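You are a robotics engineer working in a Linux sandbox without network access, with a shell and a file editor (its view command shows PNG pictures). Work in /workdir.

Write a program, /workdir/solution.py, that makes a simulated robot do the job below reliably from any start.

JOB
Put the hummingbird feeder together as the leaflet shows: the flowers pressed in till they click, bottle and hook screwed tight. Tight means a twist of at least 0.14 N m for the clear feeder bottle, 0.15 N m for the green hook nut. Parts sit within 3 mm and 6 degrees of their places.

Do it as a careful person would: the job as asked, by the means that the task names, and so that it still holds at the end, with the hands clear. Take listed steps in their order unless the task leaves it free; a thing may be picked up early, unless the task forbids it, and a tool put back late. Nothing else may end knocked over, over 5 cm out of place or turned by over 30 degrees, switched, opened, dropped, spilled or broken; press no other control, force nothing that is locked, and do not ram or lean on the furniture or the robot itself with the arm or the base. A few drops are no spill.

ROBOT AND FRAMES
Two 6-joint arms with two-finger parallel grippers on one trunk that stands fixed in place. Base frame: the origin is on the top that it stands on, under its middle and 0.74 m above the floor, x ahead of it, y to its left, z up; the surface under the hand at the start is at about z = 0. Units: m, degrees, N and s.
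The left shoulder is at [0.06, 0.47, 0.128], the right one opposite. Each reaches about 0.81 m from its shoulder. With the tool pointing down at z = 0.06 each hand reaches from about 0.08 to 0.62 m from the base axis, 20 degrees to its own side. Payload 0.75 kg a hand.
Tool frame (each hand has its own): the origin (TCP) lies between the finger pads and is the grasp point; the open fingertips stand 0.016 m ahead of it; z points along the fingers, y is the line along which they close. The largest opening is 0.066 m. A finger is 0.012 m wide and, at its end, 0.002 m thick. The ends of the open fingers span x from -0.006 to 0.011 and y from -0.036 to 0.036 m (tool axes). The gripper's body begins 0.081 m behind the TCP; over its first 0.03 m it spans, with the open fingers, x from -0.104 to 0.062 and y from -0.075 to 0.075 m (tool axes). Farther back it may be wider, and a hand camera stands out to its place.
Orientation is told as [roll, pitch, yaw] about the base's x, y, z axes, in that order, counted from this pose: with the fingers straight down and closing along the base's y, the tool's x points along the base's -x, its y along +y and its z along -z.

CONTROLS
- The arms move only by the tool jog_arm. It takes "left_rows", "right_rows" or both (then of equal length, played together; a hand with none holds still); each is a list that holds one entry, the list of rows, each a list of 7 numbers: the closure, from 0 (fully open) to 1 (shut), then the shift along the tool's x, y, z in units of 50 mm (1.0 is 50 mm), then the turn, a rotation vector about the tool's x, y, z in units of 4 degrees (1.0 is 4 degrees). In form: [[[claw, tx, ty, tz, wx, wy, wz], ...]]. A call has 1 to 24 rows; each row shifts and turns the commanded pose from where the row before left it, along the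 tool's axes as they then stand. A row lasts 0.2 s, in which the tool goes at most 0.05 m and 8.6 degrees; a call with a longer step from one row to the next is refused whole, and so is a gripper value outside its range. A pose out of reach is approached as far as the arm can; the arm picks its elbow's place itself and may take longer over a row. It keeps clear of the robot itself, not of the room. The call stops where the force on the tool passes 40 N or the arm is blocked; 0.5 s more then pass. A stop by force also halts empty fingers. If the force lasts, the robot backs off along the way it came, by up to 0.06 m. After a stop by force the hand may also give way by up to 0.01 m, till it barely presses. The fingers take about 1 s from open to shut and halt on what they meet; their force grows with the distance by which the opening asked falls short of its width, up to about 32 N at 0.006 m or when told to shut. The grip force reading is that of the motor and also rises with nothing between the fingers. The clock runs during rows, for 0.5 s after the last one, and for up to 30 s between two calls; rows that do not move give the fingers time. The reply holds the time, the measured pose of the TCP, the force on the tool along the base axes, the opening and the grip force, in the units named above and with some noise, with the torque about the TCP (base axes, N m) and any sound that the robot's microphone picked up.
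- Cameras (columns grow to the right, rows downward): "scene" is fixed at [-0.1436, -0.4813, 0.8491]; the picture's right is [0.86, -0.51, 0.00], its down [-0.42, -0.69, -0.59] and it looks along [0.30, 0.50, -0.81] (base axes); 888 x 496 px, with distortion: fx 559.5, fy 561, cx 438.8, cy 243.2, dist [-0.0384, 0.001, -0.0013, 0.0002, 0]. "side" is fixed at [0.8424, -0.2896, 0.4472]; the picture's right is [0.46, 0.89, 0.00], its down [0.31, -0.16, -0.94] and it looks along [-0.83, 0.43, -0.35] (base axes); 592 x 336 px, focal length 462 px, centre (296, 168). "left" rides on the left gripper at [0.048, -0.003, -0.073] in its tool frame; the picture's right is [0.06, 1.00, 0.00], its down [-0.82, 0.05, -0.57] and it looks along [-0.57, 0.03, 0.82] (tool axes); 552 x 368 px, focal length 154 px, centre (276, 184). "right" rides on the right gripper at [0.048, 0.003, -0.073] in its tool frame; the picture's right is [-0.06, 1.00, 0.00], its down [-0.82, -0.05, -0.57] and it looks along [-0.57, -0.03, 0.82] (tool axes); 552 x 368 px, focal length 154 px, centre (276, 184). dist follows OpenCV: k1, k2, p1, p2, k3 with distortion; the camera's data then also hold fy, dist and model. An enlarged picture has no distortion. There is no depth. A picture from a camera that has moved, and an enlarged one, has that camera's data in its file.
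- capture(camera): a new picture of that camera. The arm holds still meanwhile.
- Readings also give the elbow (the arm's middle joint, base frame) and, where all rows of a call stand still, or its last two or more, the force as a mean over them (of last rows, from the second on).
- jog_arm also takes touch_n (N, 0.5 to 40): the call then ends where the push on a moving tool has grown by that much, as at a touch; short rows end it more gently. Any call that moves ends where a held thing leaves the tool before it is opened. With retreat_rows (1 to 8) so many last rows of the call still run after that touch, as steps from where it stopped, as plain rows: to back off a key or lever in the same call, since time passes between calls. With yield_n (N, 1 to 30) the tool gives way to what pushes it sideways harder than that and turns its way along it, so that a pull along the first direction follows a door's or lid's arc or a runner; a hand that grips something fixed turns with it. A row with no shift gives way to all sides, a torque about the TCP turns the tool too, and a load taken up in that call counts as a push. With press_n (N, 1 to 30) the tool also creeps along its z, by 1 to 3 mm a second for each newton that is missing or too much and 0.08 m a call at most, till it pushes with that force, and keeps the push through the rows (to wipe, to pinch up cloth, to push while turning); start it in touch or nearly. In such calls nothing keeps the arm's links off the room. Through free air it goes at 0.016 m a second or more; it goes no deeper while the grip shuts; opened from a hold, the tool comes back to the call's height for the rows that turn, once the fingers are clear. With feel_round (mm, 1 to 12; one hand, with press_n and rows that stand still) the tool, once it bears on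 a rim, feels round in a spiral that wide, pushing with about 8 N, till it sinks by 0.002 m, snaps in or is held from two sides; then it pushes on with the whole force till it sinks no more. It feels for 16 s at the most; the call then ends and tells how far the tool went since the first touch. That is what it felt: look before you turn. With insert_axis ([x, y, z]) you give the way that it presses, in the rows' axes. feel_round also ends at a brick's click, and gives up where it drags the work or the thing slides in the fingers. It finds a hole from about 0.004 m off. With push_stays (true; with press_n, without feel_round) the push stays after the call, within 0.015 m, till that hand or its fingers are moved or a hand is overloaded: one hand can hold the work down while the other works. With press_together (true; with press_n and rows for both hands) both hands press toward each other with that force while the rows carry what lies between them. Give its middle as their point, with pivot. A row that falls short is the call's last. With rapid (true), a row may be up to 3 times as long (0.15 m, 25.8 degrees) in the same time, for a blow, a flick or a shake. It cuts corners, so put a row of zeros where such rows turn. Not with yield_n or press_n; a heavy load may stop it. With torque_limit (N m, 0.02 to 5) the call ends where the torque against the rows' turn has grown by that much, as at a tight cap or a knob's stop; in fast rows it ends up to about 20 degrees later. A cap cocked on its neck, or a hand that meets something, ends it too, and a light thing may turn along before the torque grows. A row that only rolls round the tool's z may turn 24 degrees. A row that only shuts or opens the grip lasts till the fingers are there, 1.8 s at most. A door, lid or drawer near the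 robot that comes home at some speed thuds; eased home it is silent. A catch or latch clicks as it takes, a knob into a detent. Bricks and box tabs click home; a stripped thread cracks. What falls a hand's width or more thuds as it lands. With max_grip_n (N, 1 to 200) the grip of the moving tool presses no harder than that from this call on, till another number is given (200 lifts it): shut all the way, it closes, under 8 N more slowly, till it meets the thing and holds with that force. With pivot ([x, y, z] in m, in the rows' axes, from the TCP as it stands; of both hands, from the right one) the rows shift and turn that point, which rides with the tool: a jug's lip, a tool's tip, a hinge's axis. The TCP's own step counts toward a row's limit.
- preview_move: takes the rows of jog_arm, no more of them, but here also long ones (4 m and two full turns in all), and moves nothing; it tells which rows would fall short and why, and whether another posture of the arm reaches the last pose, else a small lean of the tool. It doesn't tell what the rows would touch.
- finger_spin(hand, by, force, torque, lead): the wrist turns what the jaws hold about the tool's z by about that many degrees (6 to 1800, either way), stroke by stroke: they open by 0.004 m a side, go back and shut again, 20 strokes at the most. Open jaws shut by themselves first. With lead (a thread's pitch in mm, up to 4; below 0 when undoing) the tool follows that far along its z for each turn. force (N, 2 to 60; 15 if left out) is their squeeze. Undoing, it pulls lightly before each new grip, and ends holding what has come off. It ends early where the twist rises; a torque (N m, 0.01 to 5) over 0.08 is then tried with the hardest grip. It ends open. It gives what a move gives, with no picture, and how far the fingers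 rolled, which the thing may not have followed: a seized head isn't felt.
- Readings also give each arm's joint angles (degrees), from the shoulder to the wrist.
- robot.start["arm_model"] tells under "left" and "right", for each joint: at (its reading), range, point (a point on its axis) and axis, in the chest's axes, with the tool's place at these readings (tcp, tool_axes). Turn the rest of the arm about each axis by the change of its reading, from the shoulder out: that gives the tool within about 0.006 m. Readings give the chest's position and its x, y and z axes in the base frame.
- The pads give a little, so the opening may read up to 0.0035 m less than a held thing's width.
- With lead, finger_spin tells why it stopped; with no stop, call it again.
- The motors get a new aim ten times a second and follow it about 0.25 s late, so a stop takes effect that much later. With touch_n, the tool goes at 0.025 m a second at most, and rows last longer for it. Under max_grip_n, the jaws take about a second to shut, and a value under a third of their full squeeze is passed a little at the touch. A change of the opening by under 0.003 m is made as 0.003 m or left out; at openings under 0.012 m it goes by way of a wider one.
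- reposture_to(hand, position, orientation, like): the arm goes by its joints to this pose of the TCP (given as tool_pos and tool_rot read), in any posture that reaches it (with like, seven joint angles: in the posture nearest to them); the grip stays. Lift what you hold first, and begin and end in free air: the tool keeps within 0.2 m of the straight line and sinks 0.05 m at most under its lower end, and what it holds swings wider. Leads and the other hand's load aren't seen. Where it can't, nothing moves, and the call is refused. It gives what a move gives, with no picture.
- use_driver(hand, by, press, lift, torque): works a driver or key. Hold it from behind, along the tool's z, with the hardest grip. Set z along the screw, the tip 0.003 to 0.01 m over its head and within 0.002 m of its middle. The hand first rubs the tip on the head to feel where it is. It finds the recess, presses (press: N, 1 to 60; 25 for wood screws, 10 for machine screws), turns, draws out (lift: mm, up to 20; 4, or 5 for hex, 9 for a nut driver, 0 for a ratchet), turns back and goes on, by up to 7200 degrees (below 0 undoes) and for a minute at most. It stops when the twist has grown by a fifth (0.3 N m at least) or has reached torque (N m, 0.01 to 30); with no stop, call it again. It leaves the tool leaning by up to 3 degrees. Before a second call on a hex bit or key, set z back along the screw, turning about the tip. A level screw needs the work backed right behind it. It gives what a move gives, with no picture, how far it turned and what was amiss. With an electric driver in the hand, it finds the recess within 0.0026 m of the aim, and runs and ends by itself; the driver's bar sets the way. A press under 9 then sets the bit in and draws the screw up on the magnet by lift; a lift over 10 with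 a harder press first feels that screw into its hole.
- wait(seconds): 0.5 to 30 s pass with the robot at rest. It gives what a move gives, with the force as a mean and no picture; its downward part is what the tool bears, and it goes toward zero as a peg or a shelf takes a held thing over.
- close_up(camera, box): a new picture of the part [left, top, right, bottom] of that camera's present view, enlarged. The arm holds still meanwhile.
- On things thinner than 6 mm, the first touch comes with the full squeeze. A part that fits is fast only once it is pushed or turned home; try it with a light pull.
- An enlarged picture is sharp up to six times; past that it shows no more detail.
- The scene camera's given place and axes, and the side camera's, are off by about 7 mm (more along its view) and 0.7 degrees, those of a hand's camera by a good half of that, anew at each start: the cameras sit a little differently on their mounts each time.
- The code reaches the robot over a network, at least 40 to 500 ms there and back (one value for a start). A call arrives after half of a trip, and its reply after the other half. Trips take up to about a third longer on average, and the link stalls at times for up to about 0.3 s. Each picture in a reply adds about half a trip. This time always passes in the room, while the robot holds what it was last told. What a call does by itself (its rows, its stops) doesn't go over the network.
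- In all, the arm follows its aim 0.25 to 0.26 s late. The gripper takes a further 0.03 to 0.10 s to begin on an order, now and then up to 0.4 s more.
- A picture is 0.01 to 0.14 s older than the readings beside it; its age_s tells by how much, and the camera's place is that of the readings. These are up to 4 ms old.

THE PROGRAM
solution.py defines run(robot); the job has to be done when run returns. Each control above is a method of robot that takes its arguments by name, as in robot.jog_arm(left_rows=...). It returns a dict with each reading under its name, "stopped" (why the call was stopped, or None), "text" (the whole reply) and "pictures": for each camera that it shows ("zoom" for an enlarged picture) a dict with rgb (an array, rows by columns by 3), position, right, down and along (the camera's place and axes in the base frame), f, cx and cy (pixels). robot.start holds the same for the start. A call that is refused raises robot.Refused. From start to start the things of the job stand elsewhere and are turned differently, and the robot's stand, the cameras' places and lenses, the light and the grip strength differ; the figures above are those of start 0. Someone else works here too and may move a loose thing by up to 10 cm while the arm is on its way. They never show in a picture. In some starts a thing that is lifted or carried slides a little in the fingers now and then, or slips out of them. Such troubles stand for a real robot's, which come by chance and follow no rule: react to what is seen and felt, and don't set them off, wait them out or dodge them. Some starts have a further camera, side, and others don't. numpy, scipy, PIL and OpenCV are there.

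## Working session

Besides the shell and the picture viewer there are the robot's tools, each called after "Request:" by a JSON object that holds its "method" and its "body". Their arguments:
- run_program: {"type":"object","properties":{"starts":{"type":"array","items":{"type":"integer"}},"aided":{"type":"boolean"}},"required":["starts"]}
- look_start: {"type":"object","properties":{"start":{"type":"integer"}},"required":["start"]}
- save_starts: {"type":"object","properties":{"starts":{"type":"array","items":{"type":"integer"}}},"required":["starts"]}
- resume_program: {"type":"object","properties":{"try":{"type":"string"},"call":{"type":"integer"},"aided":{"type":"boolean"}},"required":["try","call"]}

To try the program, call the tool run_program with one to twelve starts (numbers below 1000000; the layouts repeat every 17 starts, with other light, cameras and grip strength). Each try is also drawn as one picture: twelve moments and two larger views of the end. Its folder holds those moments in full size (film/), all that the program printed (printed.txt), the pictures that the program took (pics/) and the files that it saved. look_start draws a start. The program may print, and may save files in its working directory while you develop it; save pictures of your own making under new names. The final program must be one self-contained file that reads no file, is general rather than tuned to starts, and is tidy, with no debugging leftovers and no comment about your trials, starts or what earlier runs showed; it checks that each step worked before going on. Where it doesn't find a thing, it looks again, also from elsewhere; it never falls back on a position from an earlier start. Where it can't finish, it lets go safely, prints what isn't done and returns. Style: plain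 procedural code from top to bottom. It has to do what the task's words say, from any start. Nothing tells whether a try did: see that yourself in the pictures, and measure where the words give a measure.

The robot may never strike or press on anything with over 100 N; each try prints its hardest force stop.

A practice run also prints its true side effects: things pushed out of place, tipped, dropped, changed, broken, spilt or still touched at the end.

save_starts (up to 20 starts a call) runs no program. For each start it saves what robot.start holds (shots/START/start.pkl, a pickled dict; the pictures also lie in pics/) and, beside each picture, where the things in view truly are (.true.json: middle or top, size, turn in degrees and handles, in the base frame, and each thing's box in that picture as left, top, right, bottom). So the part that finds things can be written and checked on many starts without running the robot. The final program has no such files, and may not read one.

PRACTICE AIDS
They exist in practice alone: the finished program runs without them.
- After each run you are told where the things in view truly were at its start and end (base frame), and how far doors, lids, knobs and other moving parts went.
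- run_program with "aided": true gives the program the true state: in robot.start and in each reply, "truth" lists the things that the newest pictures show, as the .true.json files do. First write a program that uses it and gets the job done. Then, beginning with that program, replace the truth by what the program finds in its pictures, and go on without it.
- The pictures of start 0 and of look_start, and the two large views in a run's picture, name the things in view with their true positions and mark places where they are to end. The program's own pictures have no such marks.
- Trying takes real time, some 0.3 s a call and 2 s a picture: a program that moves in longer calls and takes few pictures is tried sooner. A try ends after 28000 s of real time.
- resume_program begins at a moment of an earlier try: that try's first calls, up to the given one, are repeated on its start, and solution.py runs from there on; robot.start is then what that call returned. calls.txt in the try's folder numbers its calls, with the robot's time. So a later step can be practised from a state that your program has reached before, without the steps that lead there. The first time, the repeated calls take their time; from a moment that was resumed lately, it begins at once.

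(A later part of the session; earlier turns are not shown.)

```bash
cd /workdir && cat src/50_plan.py; cat src/20_vision.py | sed -n 1,140p
```

```text
# ---------------------------------------------------------------- keeping clear

HIGH, LOW = 0.19, 0.045
ELBOW_ROOM_ASIDE, ELBOW_ROOM_BEHIND, WALL_DISTANCE = 0.05, 0.11, 0.09
PAD = np.array([3.4 * MM, 0.0, TIP])
TRUNK = [(0, 0, 0, 0.06, 0.05), (0, 0, 0, 0.11, 0.035)] + [
    (-0.305 * (z - 0.07), 0, z - 0.02, z + 0.02, 0.034) for z in np.arange(0.12, 0.6, 0.04)]
BULK = {"dish": [(0, 26, 58), (0, 40, 18)], "ring": [(0, 14, 59), (0, 7, 82)], "flower": [(0, 17, 14)],
        "bottle": [(0, 134, 26), (0, 160, 5)], "roof": [(0, 10, 61), (0, 20, 40), (0, 34, 11)],
        "nut": [(0, 19, 13), (0, 52, 13)]}


def hand_balls(width):
    """Balls that cover the hand, in the tool's frame: middle, radius and the room that each should have."""
    half = width / MM / 2
    finger = [(0.5, half + 1, 15, 1.5, 2), (6.5, half + 1, 15, 1.5, 2), (2, half + 3, 4, 6, 3),
              (1, half + 7, -10, 11, 5), (0, half + 12, -28, 16, 8), (0, half + 22, -52, 21, 10)]
    rail = [(x, y, -97, 17, 14) for x in (-14, 14) for y in (20, 59)]
    body = [(50, 0, -76, 17, 14), (42, 0, -105, 20, 14), (-55, 0, -125, 30, 16), (-78, 0, -125, 32, 16),
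            (0, 0, -140, 38, 16), (0, 0, -200, 48, 16)]
    half_hand = np.array(finger + rail, float)
    return np.vstack([half_hand, half_hand * [1, -1, 1, 1, 1], body]) * MM


def obstacles(cell, but=None):
    """What stands about, as upright cylinders: x, y, foot, top, radius and the number of the thing (0 for the trunk).

    The leaflet may stand anywhere before or behind the span of the parts, and leans away from them.
    There may be a wall outside each shoulder.
    """
    things = [TRUNK]
    for arm in cell["arms"].values():
        x, y, _ = arm["points"][1]
        things.append([(x, y, 0, 0.03, 0.1), (x, y, 0, 0.17, 0.06)])
        things.append([(x, y + np.sign(y) * (5 + WALL_DISTANCE), 0, 1, 5)])
    for end, way in zip(cell["span"], (-1, 1)):
        things.append([(end + way * (5 + 0.45 * z), 0, z, z + 0.03, 5) for z in np.arange(0, 0.25, 0.03)])
    standing = [(SHAPES[name], where) for name, where in cell["at"].items() if name != but]
    if "dish" in cell["at"] and but != "dish":
        standing += [(shape, cell["at"]["dish"] @ seat) for shape, seat in cell["fitted"]]
    for shape, where in standing:
        x, y, z = where[:3, 3]
        things.append([(x, y, z + low * MM, z + high * MM, radius * MM) for low, high, radius in BULK[shape["name"]]])
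    return np.array([(*row, number) for number, rows in enumerate(things) for row in rows], float)


def lacking(balls, tool, cylinders):
    """By how far each ball lacks its room from each cylinder and, in the last column, from the top."""
    middles = place(tool, balls[:, :3])
    sideways = np.linalg.norm(middles[:, None, :2] - cylinders[:, :2], axis=-1) - cylinders[:, 4]
    lengthways = np.maximum(cylinders[:, 2] - middles[:, 2:], middles[:, 2:] - cylinders[:, 3])
    gap = np.hypot(np.maximum(sideways, 0), np.maximum(lengthways, 0)) + np.minimum(np.maximum(sideways, lengthways), 0)
    needed = balls[:, 3:4] + balls[:, 4:5]
    return np.maximum(np.c_[needed - gap, needed * (balls[:, 3:4] >= 0.01) - middles[:, 2:]], 0)


def crowding(balls, tool, cylinders):
    return float(lacking(balls, tool, cylinders).max())


def overhang(arm, joints):
    """By how much the elbow stands out too far behind or on the arm's own side, where there may be a wall."""
    upper_arm = arm["points"][2] - arm["points"][1]
    for k in (1, 0):
        upper_arm = turn(arm["axes"][k] * (joints[k] - arm["zero"][k])) @ upper_arm
    ahead, aside = upper_arm[0], upper_arm[1] * np.sign(arm["points"][1, 1])
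    return max(0.0, np.hypot(aside, max(ahead, 0)) * (aside > 0) - ELBOW_ROOM_ASIDE, -ahead - ELBOW_ROOM_BEHIND)


def joint_room(arm, joints):
    return np.degrees(np.minimum(joints - arm["limits"][:, 0], arm["limits"][:, 1] - joints))


def posture(arm, goal):
    """Joint angles for a true pose of the tool, and how hard the pose is on the arm (0 for easy)."""
    wrist = place(goal, (0, 0, -0.2)) - arm["points"][1]
    joints = np.radians([0.0, 10.0, 90.0, 0.0, 80.0, 0.0])
    facing = heading(chain(arm, joints)[0][:3, 3] - arm["points"][1])
    joints[0] = np.radians(wrap(heading(wrist) - facing)) * arm["axes"][0, 2]
    tool, jacobian = chain(arm, joints)
    rolled = heading((tool[:3, :3].T @ swing(goal[:3, 2], tool[:3, 2]) @ goal[:3, :3])[:, 0])
    joints[5] = np.radians(rolled) * np.dot(jacobian[3:, 5], tool[:3, 2])
    joints = joints_for(arm, goal, joints) - arm["offsets"]
    joints[5] = wrap(joints[5], 2 * np.pi)
    strain = np.maximum([8, 8, 8, 8, 8, 12] - joint_room(arm, joints), 0).sum()
    strain += 0.15 * max(0.0, 45 - np.degrees(joints[2]))
    return joints, strain + 500 * max(0.0, size(wrist) - arm["length"] + 0.004) + 2000 * overhang(arm, joints)


def easiest(arm, choices, width, cylinders, lift=0.0):
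    """The index of the (cost, tool pose) choice with most room that the arm reaches well, also when lifted."""
    balls = hand_balls(width)
    costs = [cost + max(crowding(balls, shifted(tool, UP * up), cylinders) for up in {0.0, lift / 2, lift}) / MM
             + arm["leeway"] * np.random.random() for cost, tool in choices]
    best = (np.inf, 0)
    for k in np.argsort(costs):
        if costs[k] >= best[0]:
            break
        joints, strain = posture(arm, choices[k][1])
        if lift:
            strain = max(strain, posture(arm, shifted(choices[k][1], UP * lift))[1])
        best = min(best, (costs[k] + strain + 0.3 * abs(joints[5] - arm["joints"][5]), k))
    return best[1]


def within_reach(arm, goal):
    """The pose, lowered till the arm reaches it."""
    wrist = place(goal, (0, 0, -0.2)) - arm["points"][1]
    highest = np.sqrt(max((arm["length"] - 0.005) ** 2 - size(wrist[:2]) ** 2, 0.0))
    return shifted(goal, UP * min(0.0, highest - wrist[2]))


def raised(arm, tool, height):
    """The pose lifted as far toward that height as the arm reaches, and moved out till the elbow has room."""
    away = unit(unit((place(tool, (0, 0, -0.2)) - arm["points"][1]) * [1, 1, 0]) + [0.5, 0, 0])
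    for distance in np.arange(0, 0.16, 0.01):
        lifted = within_reach(arm, shifted(tool, UP * height + away * distance))
        if overhang(arm, posture(arm, lifted)[0]) == 0:
            break
    return lifted if lifted[2, 3] > tool[2, 3] else tool


def route(arm, stops, by_joints):
    """Joint angles along the way through these poses: slowly and straight to the first and to the last."""
    path = [arm["joints"]]
    for k, stop in enumerate(stops):
        across = 0 < k < len(stops) - 1
        if across and by_joints:
            change = posture(arm, stop)[0] - path[-1]
            count = int(np.degrees(max(np.abs(change[:3]).max() / 3.5, np.abs(change).max() / 6.5))) + 1
            path += [path[-1] + change * (n + 1) / count for n in range(count)]
        elif size(difference(true_pose(arm, path[-1]), stop)) > 2 * MM:
            path += straight_path(arm, stop, 0.035 if across else 0.02, path[-1])
    return path


def risk_of(arm, path, balls, cylinders):
    """How much more room a path lacks on the way than at its ends, summed over the things and the parts of the arm."""
    lacks = np.array([lacking(balls, true_pose(arm, joints), cylinders) for joints in path])
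    things, parts = np.r_[cylinders[:, 5], -1], np.digitize(balls[:, 3], (0.1 * MM, 16.5 * MM))
    courses = [lacks[:, parts == part][:, :, things == thing].max((1, 2)) * (2 if thing == 0 else 1)
               for thing in set(things) for part in set(parts)]
    courses.append([overhang(arm, joints) for joints in path])
    courses.append([max(0.0, 1 - joint_room(arm, joints).min()) * 2 * MM for joints in path])
    leaps = np.abs(np.diff(path, axis=0)).max(initial=0.0)
    return sum(max(lack) - max(lack[0], lack[-1]) for lack in courses) + 0.2 * max(0.0, leaps - 0.25)


def travel(cell, arm, goal, floor):
    """Go up, across and down to a pose in free air, with the hand and its load at least floor above the top."""
    balls, cylinders, best = hand_balls(arm["width"]), obstacles(cell), (np.inf, None)
    if arm["held"]:
        load = place(arm["held"][1], arm["held"][0]["edges"][::7, :3])
        balls = np.vstack([balls, np.c_[load, np.zeros(len(load)), np.full(len(load), 0.012)]])
    balls[:, 4] += 0.008
    for detour, extra in [(d, e) for d in (0.0, 0.07, 0.14) for e in (0.0, 0.03, 0.06, 0.1, 0.14, 0.18)]:
        first, last = [raised(arm, tool, floor + extra - (place(tool, balls[:, :3])[:, 2] - balls[:, 3]).min())
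                       for tool in (true_pose(arm), goal)]
        between = within_reach(arm, pose((first[:3, 3] + last[:3, 3]) / 2 + [detour, 0, 0], first[:3, :3]))
        for by_joints in (False, True):
            path = route(arm, [first] + [between] * (detour > 0) + [last, goal], by_joints)
            risk = risk_of(arm, path, balls, cylinders)
            if risk < best[0] - MM:
                best = (risk, path)
        if best[0] < MM:
            break
    if best[0] > 0.035:
        raise Trouble(f"the {arm['hand']} arm has no free way")
    if len(best[1]) > 1:
        follow(arm, best[1][1:])


def tilted(yaw, lean):
    """The tool's orientation at a yaw, its body leaning by so many degrees toward the side of its camera."""
    return spin(yaw) @ DOWNWARD @ turn([0.0, -np.radians(lean), 0.0])


def rise(arm, height):
    move(arm, within_reach(arm, shifted(true_pose(arm), UP * height)), step=0.012)


def park(cell, arm):
    side = np.sign(arm["points"][1, 1])
    travel(cell, arm, pose((0.28, 0.41 * side, 0.28), tilted(-20 * side, 0)), HIGH)
    if cell["working"] == arm["hand"]:
        cell["working"] = None


def call_up(cell, arm):
    """Make this arm the working one; the other gets out of its way."""
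    if cell["working"] not in (None, arm["hand"]):
        park(cell, cell["arms"][cell["working"]])
    cell["working"] = arm["hand"]
    return arm


def stretch(arm, point):
    """How far a point is from the arm's shoulder, seen from above."""
    return np.linalg.norm(np.asarray(point)[..., :2] - arm["points"][1, :2], axis=-1)


def nearest_arm(cell, point, or_busy=False):
    """The arm nearest to a point; unless told otherwise, one with an empty hand."""
    return min(cell["arms"].values(), key=lambda arm: stretch(arm, point) + bool(arm["held"] and not or_busy))


def holder(cell, name):
    return next((arm for arm in cell["arms"].values() if arm["held"] and arm["held"][0]["name"] == name), None)

# ---------------------------------------------------------------- pictures

def camera_of(picture):
    axes = np.array([picture["right"], picture["down"], picture["along"]], float).T
    return pose(picture["position"], Rotation.from_matrix(axes).as_matrix())


def view_of(picture, camera, balance=1.0):
    """A picture with its camera's pose (x right, y down, z along)."""
    rgb = cv2.GaussianBlur(picture["rgb"].astype(np.float32), (0, 0), 0.8)
    return {"camera": camera, "rgb": np.float32(rgb * balance), "root": np.sqrt(rgb + 10), "colours": {},
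            "focal": np.array([picture["f"], picture.get("fy", picture["f"])]),
            "centre": np.array([picture["cx"], picture["cy"]]) - 0.5, "hidden": np.zeros(rgb.shape[:2], np.float32),
            "k1": float(picture["dist"][0]) if picture.get("dist") is not None else 0.0}


def balance_of(picture):
    """Gains that take away the camera's colour cast, judged by the teal table top."""
    rgb = picture["rgb"].reshape(-1, 3).astype(float) + 1
    table = rgb[(rgb[:, 1:].min(1) > 1.15 * rgb[:, 0]) & (rgb[:, 2] > 0.8 * rgb[:, 1]) & (rgb[:, 1] > 40)]
    if len(table) < 0.03 * len(rgb):
        return np.ones(3)
    gains = np.array([0.63, 1.0, 1.11]) / np.median(table / table[:, 1:2], axis=0)
    return np.clip(gains ** [0.6, 1.0, 1.0], 0.75, 1.3)


def project(view, points):
    """Pixels and depths of points."""
    p = place(inverse(view["camera"]), points)
    xy = p[..., :2] / np.maximum(p[..., 2:], 1e-3)
    xy = xy * (1 + view["k1"] * np.minimum((xy ** 2).sum(-1, keepdims=True), 2.0))
    return xy * view["focal"] + view["centre"], p[..., 2]


def sample(image, pixels):
    flat = pixels.reshape(-1, 2).astype(np.float32)
    padded = np.concatenate([flat, np.zeros((-len(flat) % 512, 2), np.float32)]).reshape(-1, 512, 2)
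    values = cv2.remap(image, padded, None, cv2.INTER_LINEAR, borderMode=cv2.BORDER_REPLICATE)
    return values.reshape((-1,) + image.shape[2:])[:len(flat)].reshape(pixels.shape[:-1] + image.shape[2:])


def inside(view, pixels, margin=2):
    h, w = view["rgb"].shape[:2]
    return (pixels >= margin).all(-1) & (pixels[..., 0] < w - 1 - margin) & (pixels[..., 1] < h - 1 - margin)


def ramp(x, low, high):
    return np.clip((x - low) / (high - low), 0, 1)


def colour(view, name):
    """How much each pixel looks like that colour (red, green, yellow, wood, table or pale), from 0 to 1."""
    if name not in view["colours"]:
        r, g, b = np.moveaxis(view["rgb"], -1, 0)
        total = r + g + b + 20
        if name == "red":
            m = ramp((r - g) / total, 0.02, 0.14) * ramp((r - 2 * g + b) / np.maximum(r - g, 5), 0.35, 0.65)
        elif name == "green":
            m = ramp((g - b) / total, 0.0, 0.06) * ramp((g - r) / total, 0.03, 0.10)
        elif name == "yellow":
            m = ramp((g - b) / total, 0.135, 0.2) * ramp((r - g) / total, -0.07, -0.03)
        elif name == "wood":
            m = ramp((r - b) / total, 0.08, 0.16) * ramp((g - b) / total, 0.03, 0.07)
        elif name == "table":
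            m = ramp((b - r) / total, 0.04, 0.09) * ramp((g - r) / total, 0.03, 0.07) * ramp((g - b) / total, 0.06, 0.0)
        else:
            low, high = view["rgb"].min(-1), view["rgb"].max(-1)
            m = ramp(low / (high + 5), 0.66, 0.80) * ramp(low, 55, 85)
        view["colours"][name] = m.astype(np.float32)
    return view["colours"][name]


# ---------------------------------------------------------------- fitting a shape to a picture

GOOD_FIT = {"dish": 0.5, "ring": 0.45, "flower": 0.5, "bottle": 0.48, "roof": 0.55, "nut": 0.5}


def blocked(shape, eye, ends, shrink):
    """Which straight lines from the eye to the ends (in the shape's frame) pass through its solids."""
    x, y, z0, z1, outer, inner = shape["solids"].T
    d = ends - eye
    dz = np.where(np.abs(d[:, 2:]) < 1e-9, 1e-9, d[:, 2:])
    ta, tb = (z0 + shrink - eye[2]) / dz, (z1 - shrink - eye[2]) / dz
    t0, t1 = np.maximum(np.minimum(ta, tb), 0), np.minimum(np.maximum(ta, tb), 1)
    ox, oy, dx, dy = eye[0] - x, eye[1] - y, d[:, :1], d[:, 1:2]
    nearest = np.clip(-(ox * dx + oy * dy) / np.maximum(dx * dx + dy * dy, 1e-12), t0, np.maximum(t0, t1))
    least, first, last = [np.hypot(ox + dx * t, oy + dy * t) for t in (nearest, t0, t1)]
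    return ((t1 > t0) & (least < outer - shrink) & (np.maximum(first, last) > inner + shrink)).any(1)


def outline(shape, where, view, others=()):
    """The edges that this view shows, in the shape's frame, and on which side of each the background lies."""
    eye = place(inverse(where), view["camera"][:3, 3])
    middle, along, offset, kind = np.split(shape["edges"], [3, 6, 7], axis=1)
    across = unit(np.cross(along, middle - eye))
    points = middle + offset * across
    sight = unit(points - eye)
    seen = ~blocked(shape, eye, points - sight * 0.6 * MM, 0.3 * MM)
    seen &= np.linalg.norm(np.cross(along, sight), axis=1) > 0.25
    pixels, depth = project(view, place(where, points))
    seen &= inside(view, pixels, 3) & (depth > 0.01) & (sample(view["hidden"], pixels) < 0.5)
    for other, other_where in others:
        into = inverse(other_where) @ where
        seen &= ~blocked(other, place(into, eye), place(into, points - sight * 2 * MM), -0.7 * MM)
    points, along, across, sight, kind = [a[seen] for a in (points, along, across, sight, kind[:, 0])]
    solid = [blocked(shape, eye, points + sight * 0.3 + across * side * MM * (1 + 0.3 / size(eye)), 0.0)
             for side in (1, -1)]
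    return {"points": points, "along": along, "across": across, "kind": kind,
            "side": (solid[1].astype(float) - solid[0]) * (kind == STEP)}


def edge_lines(view, where, edges):
    """Each edge's pixel, its normal in the picture and the pixels to a metre along that normal."""
    pixels, ahead, beside = [project(view, place(where, edges["points"] + step * 1e-4))[0]
                             for step in (0.0, edges["along"], edges["across"])]
    normal = unit(ahead - pixels)[:, ::-1] * [-1, 1]
    scale = ((beside - pixels) * normal).sum(1) / 1e-4
    return pixels, normal * np.sign(scale)[:, None], np.abs(scale)


def nearest_edges(view, edges, pixels, normal, reach, tint=None):
    """How many pixels along its normal each edge seems to lie, and how clear it is there."""
    half = int(np.clip(np.ceil(reach.max()), 4, 40))
    steps = np.arange(-half - 1, half + 2)[None, :] * np.maximum(reach / half, 0.7)[:, None]
    line = pixels[:, None] + normal[:, None] * steps[..., None]
    beside = (normal[:, ::-1] * [-1, 1])[:, None] * 1.5
    profile = sum(sample(colour(view, tint) if tint else view["root"], line + beside * k) for k in (-1, 0, 1)) / 3
    if tint:
        strength = np.maximum((profile[:, :-2] - profile[:, 2:]) * edges["side"][:, None], 0) * 4
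    else:
        redness = profile[:, 1:-1, 0] - profile[:, 1:-1, 1]
        strength = np.where(edges["kind"][:, None] == RED_LINE, (redness - redness.min(1, keepdims=True)) * 0.7,
                            np.linalg.norm(profile[:, :-2] - profile[:, 2:], axis=-1) * 1.6)
    valid = inside(view, line[:, 2:-2]) & (sample(view["hidden"], line[:, 2:-2]) < 0.5)
    mid, before, after = strength[:, 1:-1], strength[:, :-2], strength[:, 2:]
    peak = (mid >= before) & (mid > after) & valid & (mid > 0.3)
    shift = 0.5 * (before - after) / np.minimum(before - 2 * mid + after, -1e-6)
    spots = steps[:, 2:-2] + np.clip(shift, -0.5, 0.5) * (steps[:, 1:2] - steps[:, :1])
    merit = peak * np.minimum(mid, 2.0) * np.exp(-2.0 * (spots / np.maximum(reach, 2.5)[:, None]) ** 2)
```

```bash
cd /workdir && python3 - <<'E'
from PIL import Image
d='runs/039_start141/pics/'
ims=[Image.open(d+n).convert('RGB') for n in ('012_scene.png','013_side.png','016_right.png','019_scene.png')]
W=Image.new('RGB',(1480,1000))
W.paste(ims[0],(0,0));W.paste(ims[1],(888,0));W.paste(ims[2],(888,500));W.paste(ims[3],(0,500));W.save('pics/a.png')
E
sed -n 140,300p src/20_vision.py
```

```text
    merit = peak * np.minimum(mid, 2.0) * np.exp(-2.0 * (spots / np.maximum(reach, 2.5)[:, None]) ** 2)
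    best = (np.arange(len(pixels)), merit.argmax(1))
    return spots[best], np.minimum(mid[best], 1.0) * peak[best]


def nudge(where, step):
    return pose(where[:3, 3] + step[:3], turn(step[3:]) @ where[:3, :3])


def pull_onto_edges(view, where, edges, reach, prior, slack, tint=None):
    """Move a pose till the edges lie on the picture's. Returns it and the share of edges that match.

    slack tells how far the pose may be from the prior: metres along and degrees about the axes of the view's frame.
    """
    stiff = 1 / np.r_[slack[:3], np.radians(slack[3:])] ** 2
    for _ in range(4):
        pixels, normal, scale = edge_lines(view, where, edges)
        gap, clear = nearest_edges(view, edges, pixels, normal, reach * scale, tint)
        slopes = np.stack([((project(view, place(nudge(where, e * 1e-5), edges["points"]))[0] - pixels) * normal).sum(1)
                           for e in np.eye(6)], 1) / 1e-5
        spread = np.maximum(0.35 * reach * scale, 0.7)
        step = np.zeros(6)
        for width in (2.5, 1.5, 1.0):
            weight = 0.1 * clear / (1 + ((gap - slopes @ step) / (spread * width)) ** 2) ** 2 / spread ** 2
            step = np.linalg.solve(slopes.T @ (slopes * weight[:, None]) + np.diag(stiff),
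                                   slopes.T @ (gap * weight) + stiff * difference(where, prior))
        where = nudge(where, step)
    return where, float(np.mean((clear > 0.4) & (np.abs(gap - slopes @ step) < np.maximum(0.3 * MM * scale, 0.9))))


def fit(shape, where, view, reaches, slack, others=(), prior=None, by_colour=False):
    """Fit a shape to the picture, searching less and less far; by_colour uses only the outline of its colour."""
    prior, share = where if prior is None else prior, 0.0
    tint = shape["colour"] if by_colour else None
    for reach in reaches:
        edges = outline(shape, where, view, others)
        if by_colour:
            edges = {key: value[edges["side"] != 0] for key, value in edges.items()}
        if len(edges["points"]) < 20:
            return where, 0.0
        where, share = pull_onto_edges(view, where, edges, reach * MM, prior, slack, tint)
    return where, share


def edge_support(shape, where, view, others=()):
    """Mean clearness of the picture's edges right on the shape's edges."""
    edges = outline(shape, where, view, others)
    if len(edges["points"]) < 20:
        return 0.0
    pixels, normal, scale = edge_lines(view, where, edges)
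    gap, clear = nearest_edges(view, edges, pixels, normal, 1.5 * MM * scale)
    return float(np.mean(clear * np.exp(-(gap / np.maximum(0.9 * MM * scale, 1.0)) ** 2)))


def best_turned(shape, where, view, others, span):
    """The pose turned about the part's axis to where its edges suit the picture best."""
    count = int(min(span, shape["period"] / 2) / shape["yaw_step"])
    turned = [where @ pose(rotation=spin(k * shape["yaw_step"])) for k in sorted(range(-count, count + 1), key=abs)]
    return max(turned, key=lambda t: edge_support(shape, t, view, others))


def by_spokes(shape, where, view):
    """A part's pose, turned about its axis to where the picture shows the spokes if it is the ring."""
    if shape is not RING:
        return where
    angles = np.arange(-25.0, 25.1, 0.5)
    points = np.array([bearing(angle + 90 * k) * radius + UP * 3
                       for angle in angles for k in range(4) for radius in (65, 68, 71)]) * MM
    pixels, depth = project(view, place(where, points))
    shown = inside(view, pixels) & (depth > 0.01) & (sample(view["hidden"], pixels) < 0.5)
    shown &= ~blocked(RING, place(inverse(where), view["camera"][:3, 3]), points, -1.5 * MM)
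    green = (sample(colour(view, "green"), pixels) * shown).reshape(len(angles), -1).sum(1)
    merit = np.convolve(green, [-1] * 6 + [0] * 2 + [12 / 7] * 7 + [0] * 2 + [-1] * 6, "valid") / 12
    if merit.max() < 1.5:
        return where
    return where @ pose(rotation=spin(np.mean(angles[11:-11][merit > 0.8 * merit.max()])))


def with_yaw_of(where, other):
    """A pose turned about its own axis to match another's."""
    return pose(where[:3, 3], swing(other[:3, 2], where[:3, 2]) @ other[:3, :3])


def fit_near(shape, where, view, slack, others=()):
    """Fit a shape whose pose is known to a few millimetres and degrees."""
    rough = fit(shape, where, view, (5, 2.5), slack, others)[0]
    if shape["period"]:
        rough = best_turned(shape, rough, view, others, 3 * shape["yaw_step"])
    return fit(shape, rough, view, (2, 1.2, 1), slack, others, with_yaw_of(where, rough))


def fit_afresh(shape, where, view, slack, others=()):
    """Fit a shape whose place is known to a centimetre and whose yaw is not known."""
    guide, seat = shape.get("guide", (shape, np.eye(4)))
    rough = fit(guide, where @ seat, view, (10, 5), slack, others, by_colour=True)[0] @ inverse(seat)
    if shape is FLOWER or shape is NUT:
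        turned = [fit(shape, rough @ pose(rotation=spin(a)), view, (3,), slack, others, by_colour=True)[0]
                  for a in np.arange(-shape["period"] / 2, shape["period"] / 2, 2 * shape["yaw_step"])]
        rough = max(turned, key=lambda t: edge_support(shape, t, view, others))
    elif shape["period"]:
        rough = best_turned(shape, fit(shape, rough, view, (3, 1.5), slack, others)[0], view, others, 180)
    return fit(shape, rough, view, (3, 1.5, 1), slack, others, with_yaw_of(where, rough))


def fit_loosely(shape, starts, view):
    """Fit a part that may have slid or tipped a little from one of these poses. Returns its pose or None."""
    found, share = fit(shape, starts[0], view, (3, 1.5, 1), (3 * MM, 3 * MM, 3 * MM, 4.0, 4.0, 8.0))
    wide = (0.01, 0.01, 0.01, 10.0, 10.0, 15.0)
    for where in starts:
        if share < GOOD_FIT[shape["name"]] + 0.15 + 0.15 * (len(starts) > 1):
            again = fit(shape, where, view, (12, 6, 3), wide, by_colour=shape is not BOTTLE)[0]
            found, share = max((found, share), fit(shape, again, view, (3, 1.5, 1), wide), key=lambda entry: entry[1])
    return by_spokes(shape, found, view) if share > GOOD_FIT[shape["name"]] else None


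# For a fallen part: the tilts and turns about its axis that are tried, the height of its middle, how far to search.
FALLS = {"ring": ((0, 12), (0,), 0.005, (12, 6)), "flower": ((0, 38, 90, 180), (0, 18, 36, 54), 0.0125, (9, 4, 2)),
         "bottle": ((70, 90, 112), (0,), 0.08, (30, 15, 6)), "roof": ((0, 15), (0,), 0.01, (14, 6)),
         "nut": ((0, 103), (0, 90, 180, 270), 0.009, (12, 5))}


def middle_of(shape, where):
    return place(where, UP * FALLS[shape["name"]][2])


def fit_fallen(shape, middle, view):
    """Fit a part that may lie any way round with its middle at about that point."""
    tilts, turns, height, reaches = FALLS[shape["name"]]
    slack = (0.03, 0.03, 0.008 + 0.2 * height, 12, 12, 15)
    starts = [pose(middle, spin(way) @ turn([0, np.radians(tilt), 0]) @ spin(own)) @ pose(-UP * height)
              for tilt in tilts for own in turns for way in range(0, 360 if 0 < tilt < 180 else 30, 30)]
    rough = [fit(shape, start, view, reaches, slack, by_colour=True) for start in starts]
    rough.sort(key=lambda entry: -entry[1])
    rough = [best_turned(shape, where, view, (), 45) if shape is RING else where for where, _ in rough[:16]]
    return max((fit(shape, where, view, (3, 2, 1.2, 1), slack) for where in rough), key=lambda entry: entry[1])


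def likely_places(shape, view, middle, reach, count):
    """The places round a middle where the picture's colours best suit a standing part, with their scores."""
    pitch = 3 * MM if reach < 0.2 else 4 * MM
    border = max(mark[1] for mark in shape["marks"]) * MM
    steps = np.arange(-reach - border, reach + border + pitch / 2, pitch)
    grid = np.stack(np.broadcast_arrays(middle[0] + steps[:, None], middle[1] + steps[None, :], shape["rest"]), -1)
    score = np.zeros(grid.shape[:2], np.float32)
    for tint, radius, height, weight in shape["marks"]:
        pixels, depth = project(view, grid + UP * height * MM)
        shown = inside(view, pixels) & (depth > 0.02) & (sample(view["hidden"], pixels) < 0.5)
        circle = np.zeros((2 * int(radius * MM / pitch) + 5,) * 2, np.float32)
        distance = np.hypot(*(np.indices(circle.shape) - len(circle) // 2)) * pitch
        circle[:] = np.maximum(1 - np.abs(distance - radius * MM) / pitch, 0)
        found, counted = [cv2.filter2D(np.float32(a), -1, circle / circle.sum(), borderType=cv2.BORDER_CONSTANT)
                          for a in (sample(colour(view, tint), pixels) * shown, shown)]
        score += weight * found / np.maximum(counted, 0.6)
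    score[np.abs(grid - grid.mean((0, 1))).max(-1) > reach] = -1
    places = []
    for _ in range(count):
        at = np.unravel_index(score.argmax(), score.shape)
        places.append((float(score[at]), grid[at]))
        score[np.linalg.norm(grid - grid[at], axis=-1) < max(0.035, shape["solids"][:, 4].max())] = -1
    return places
```

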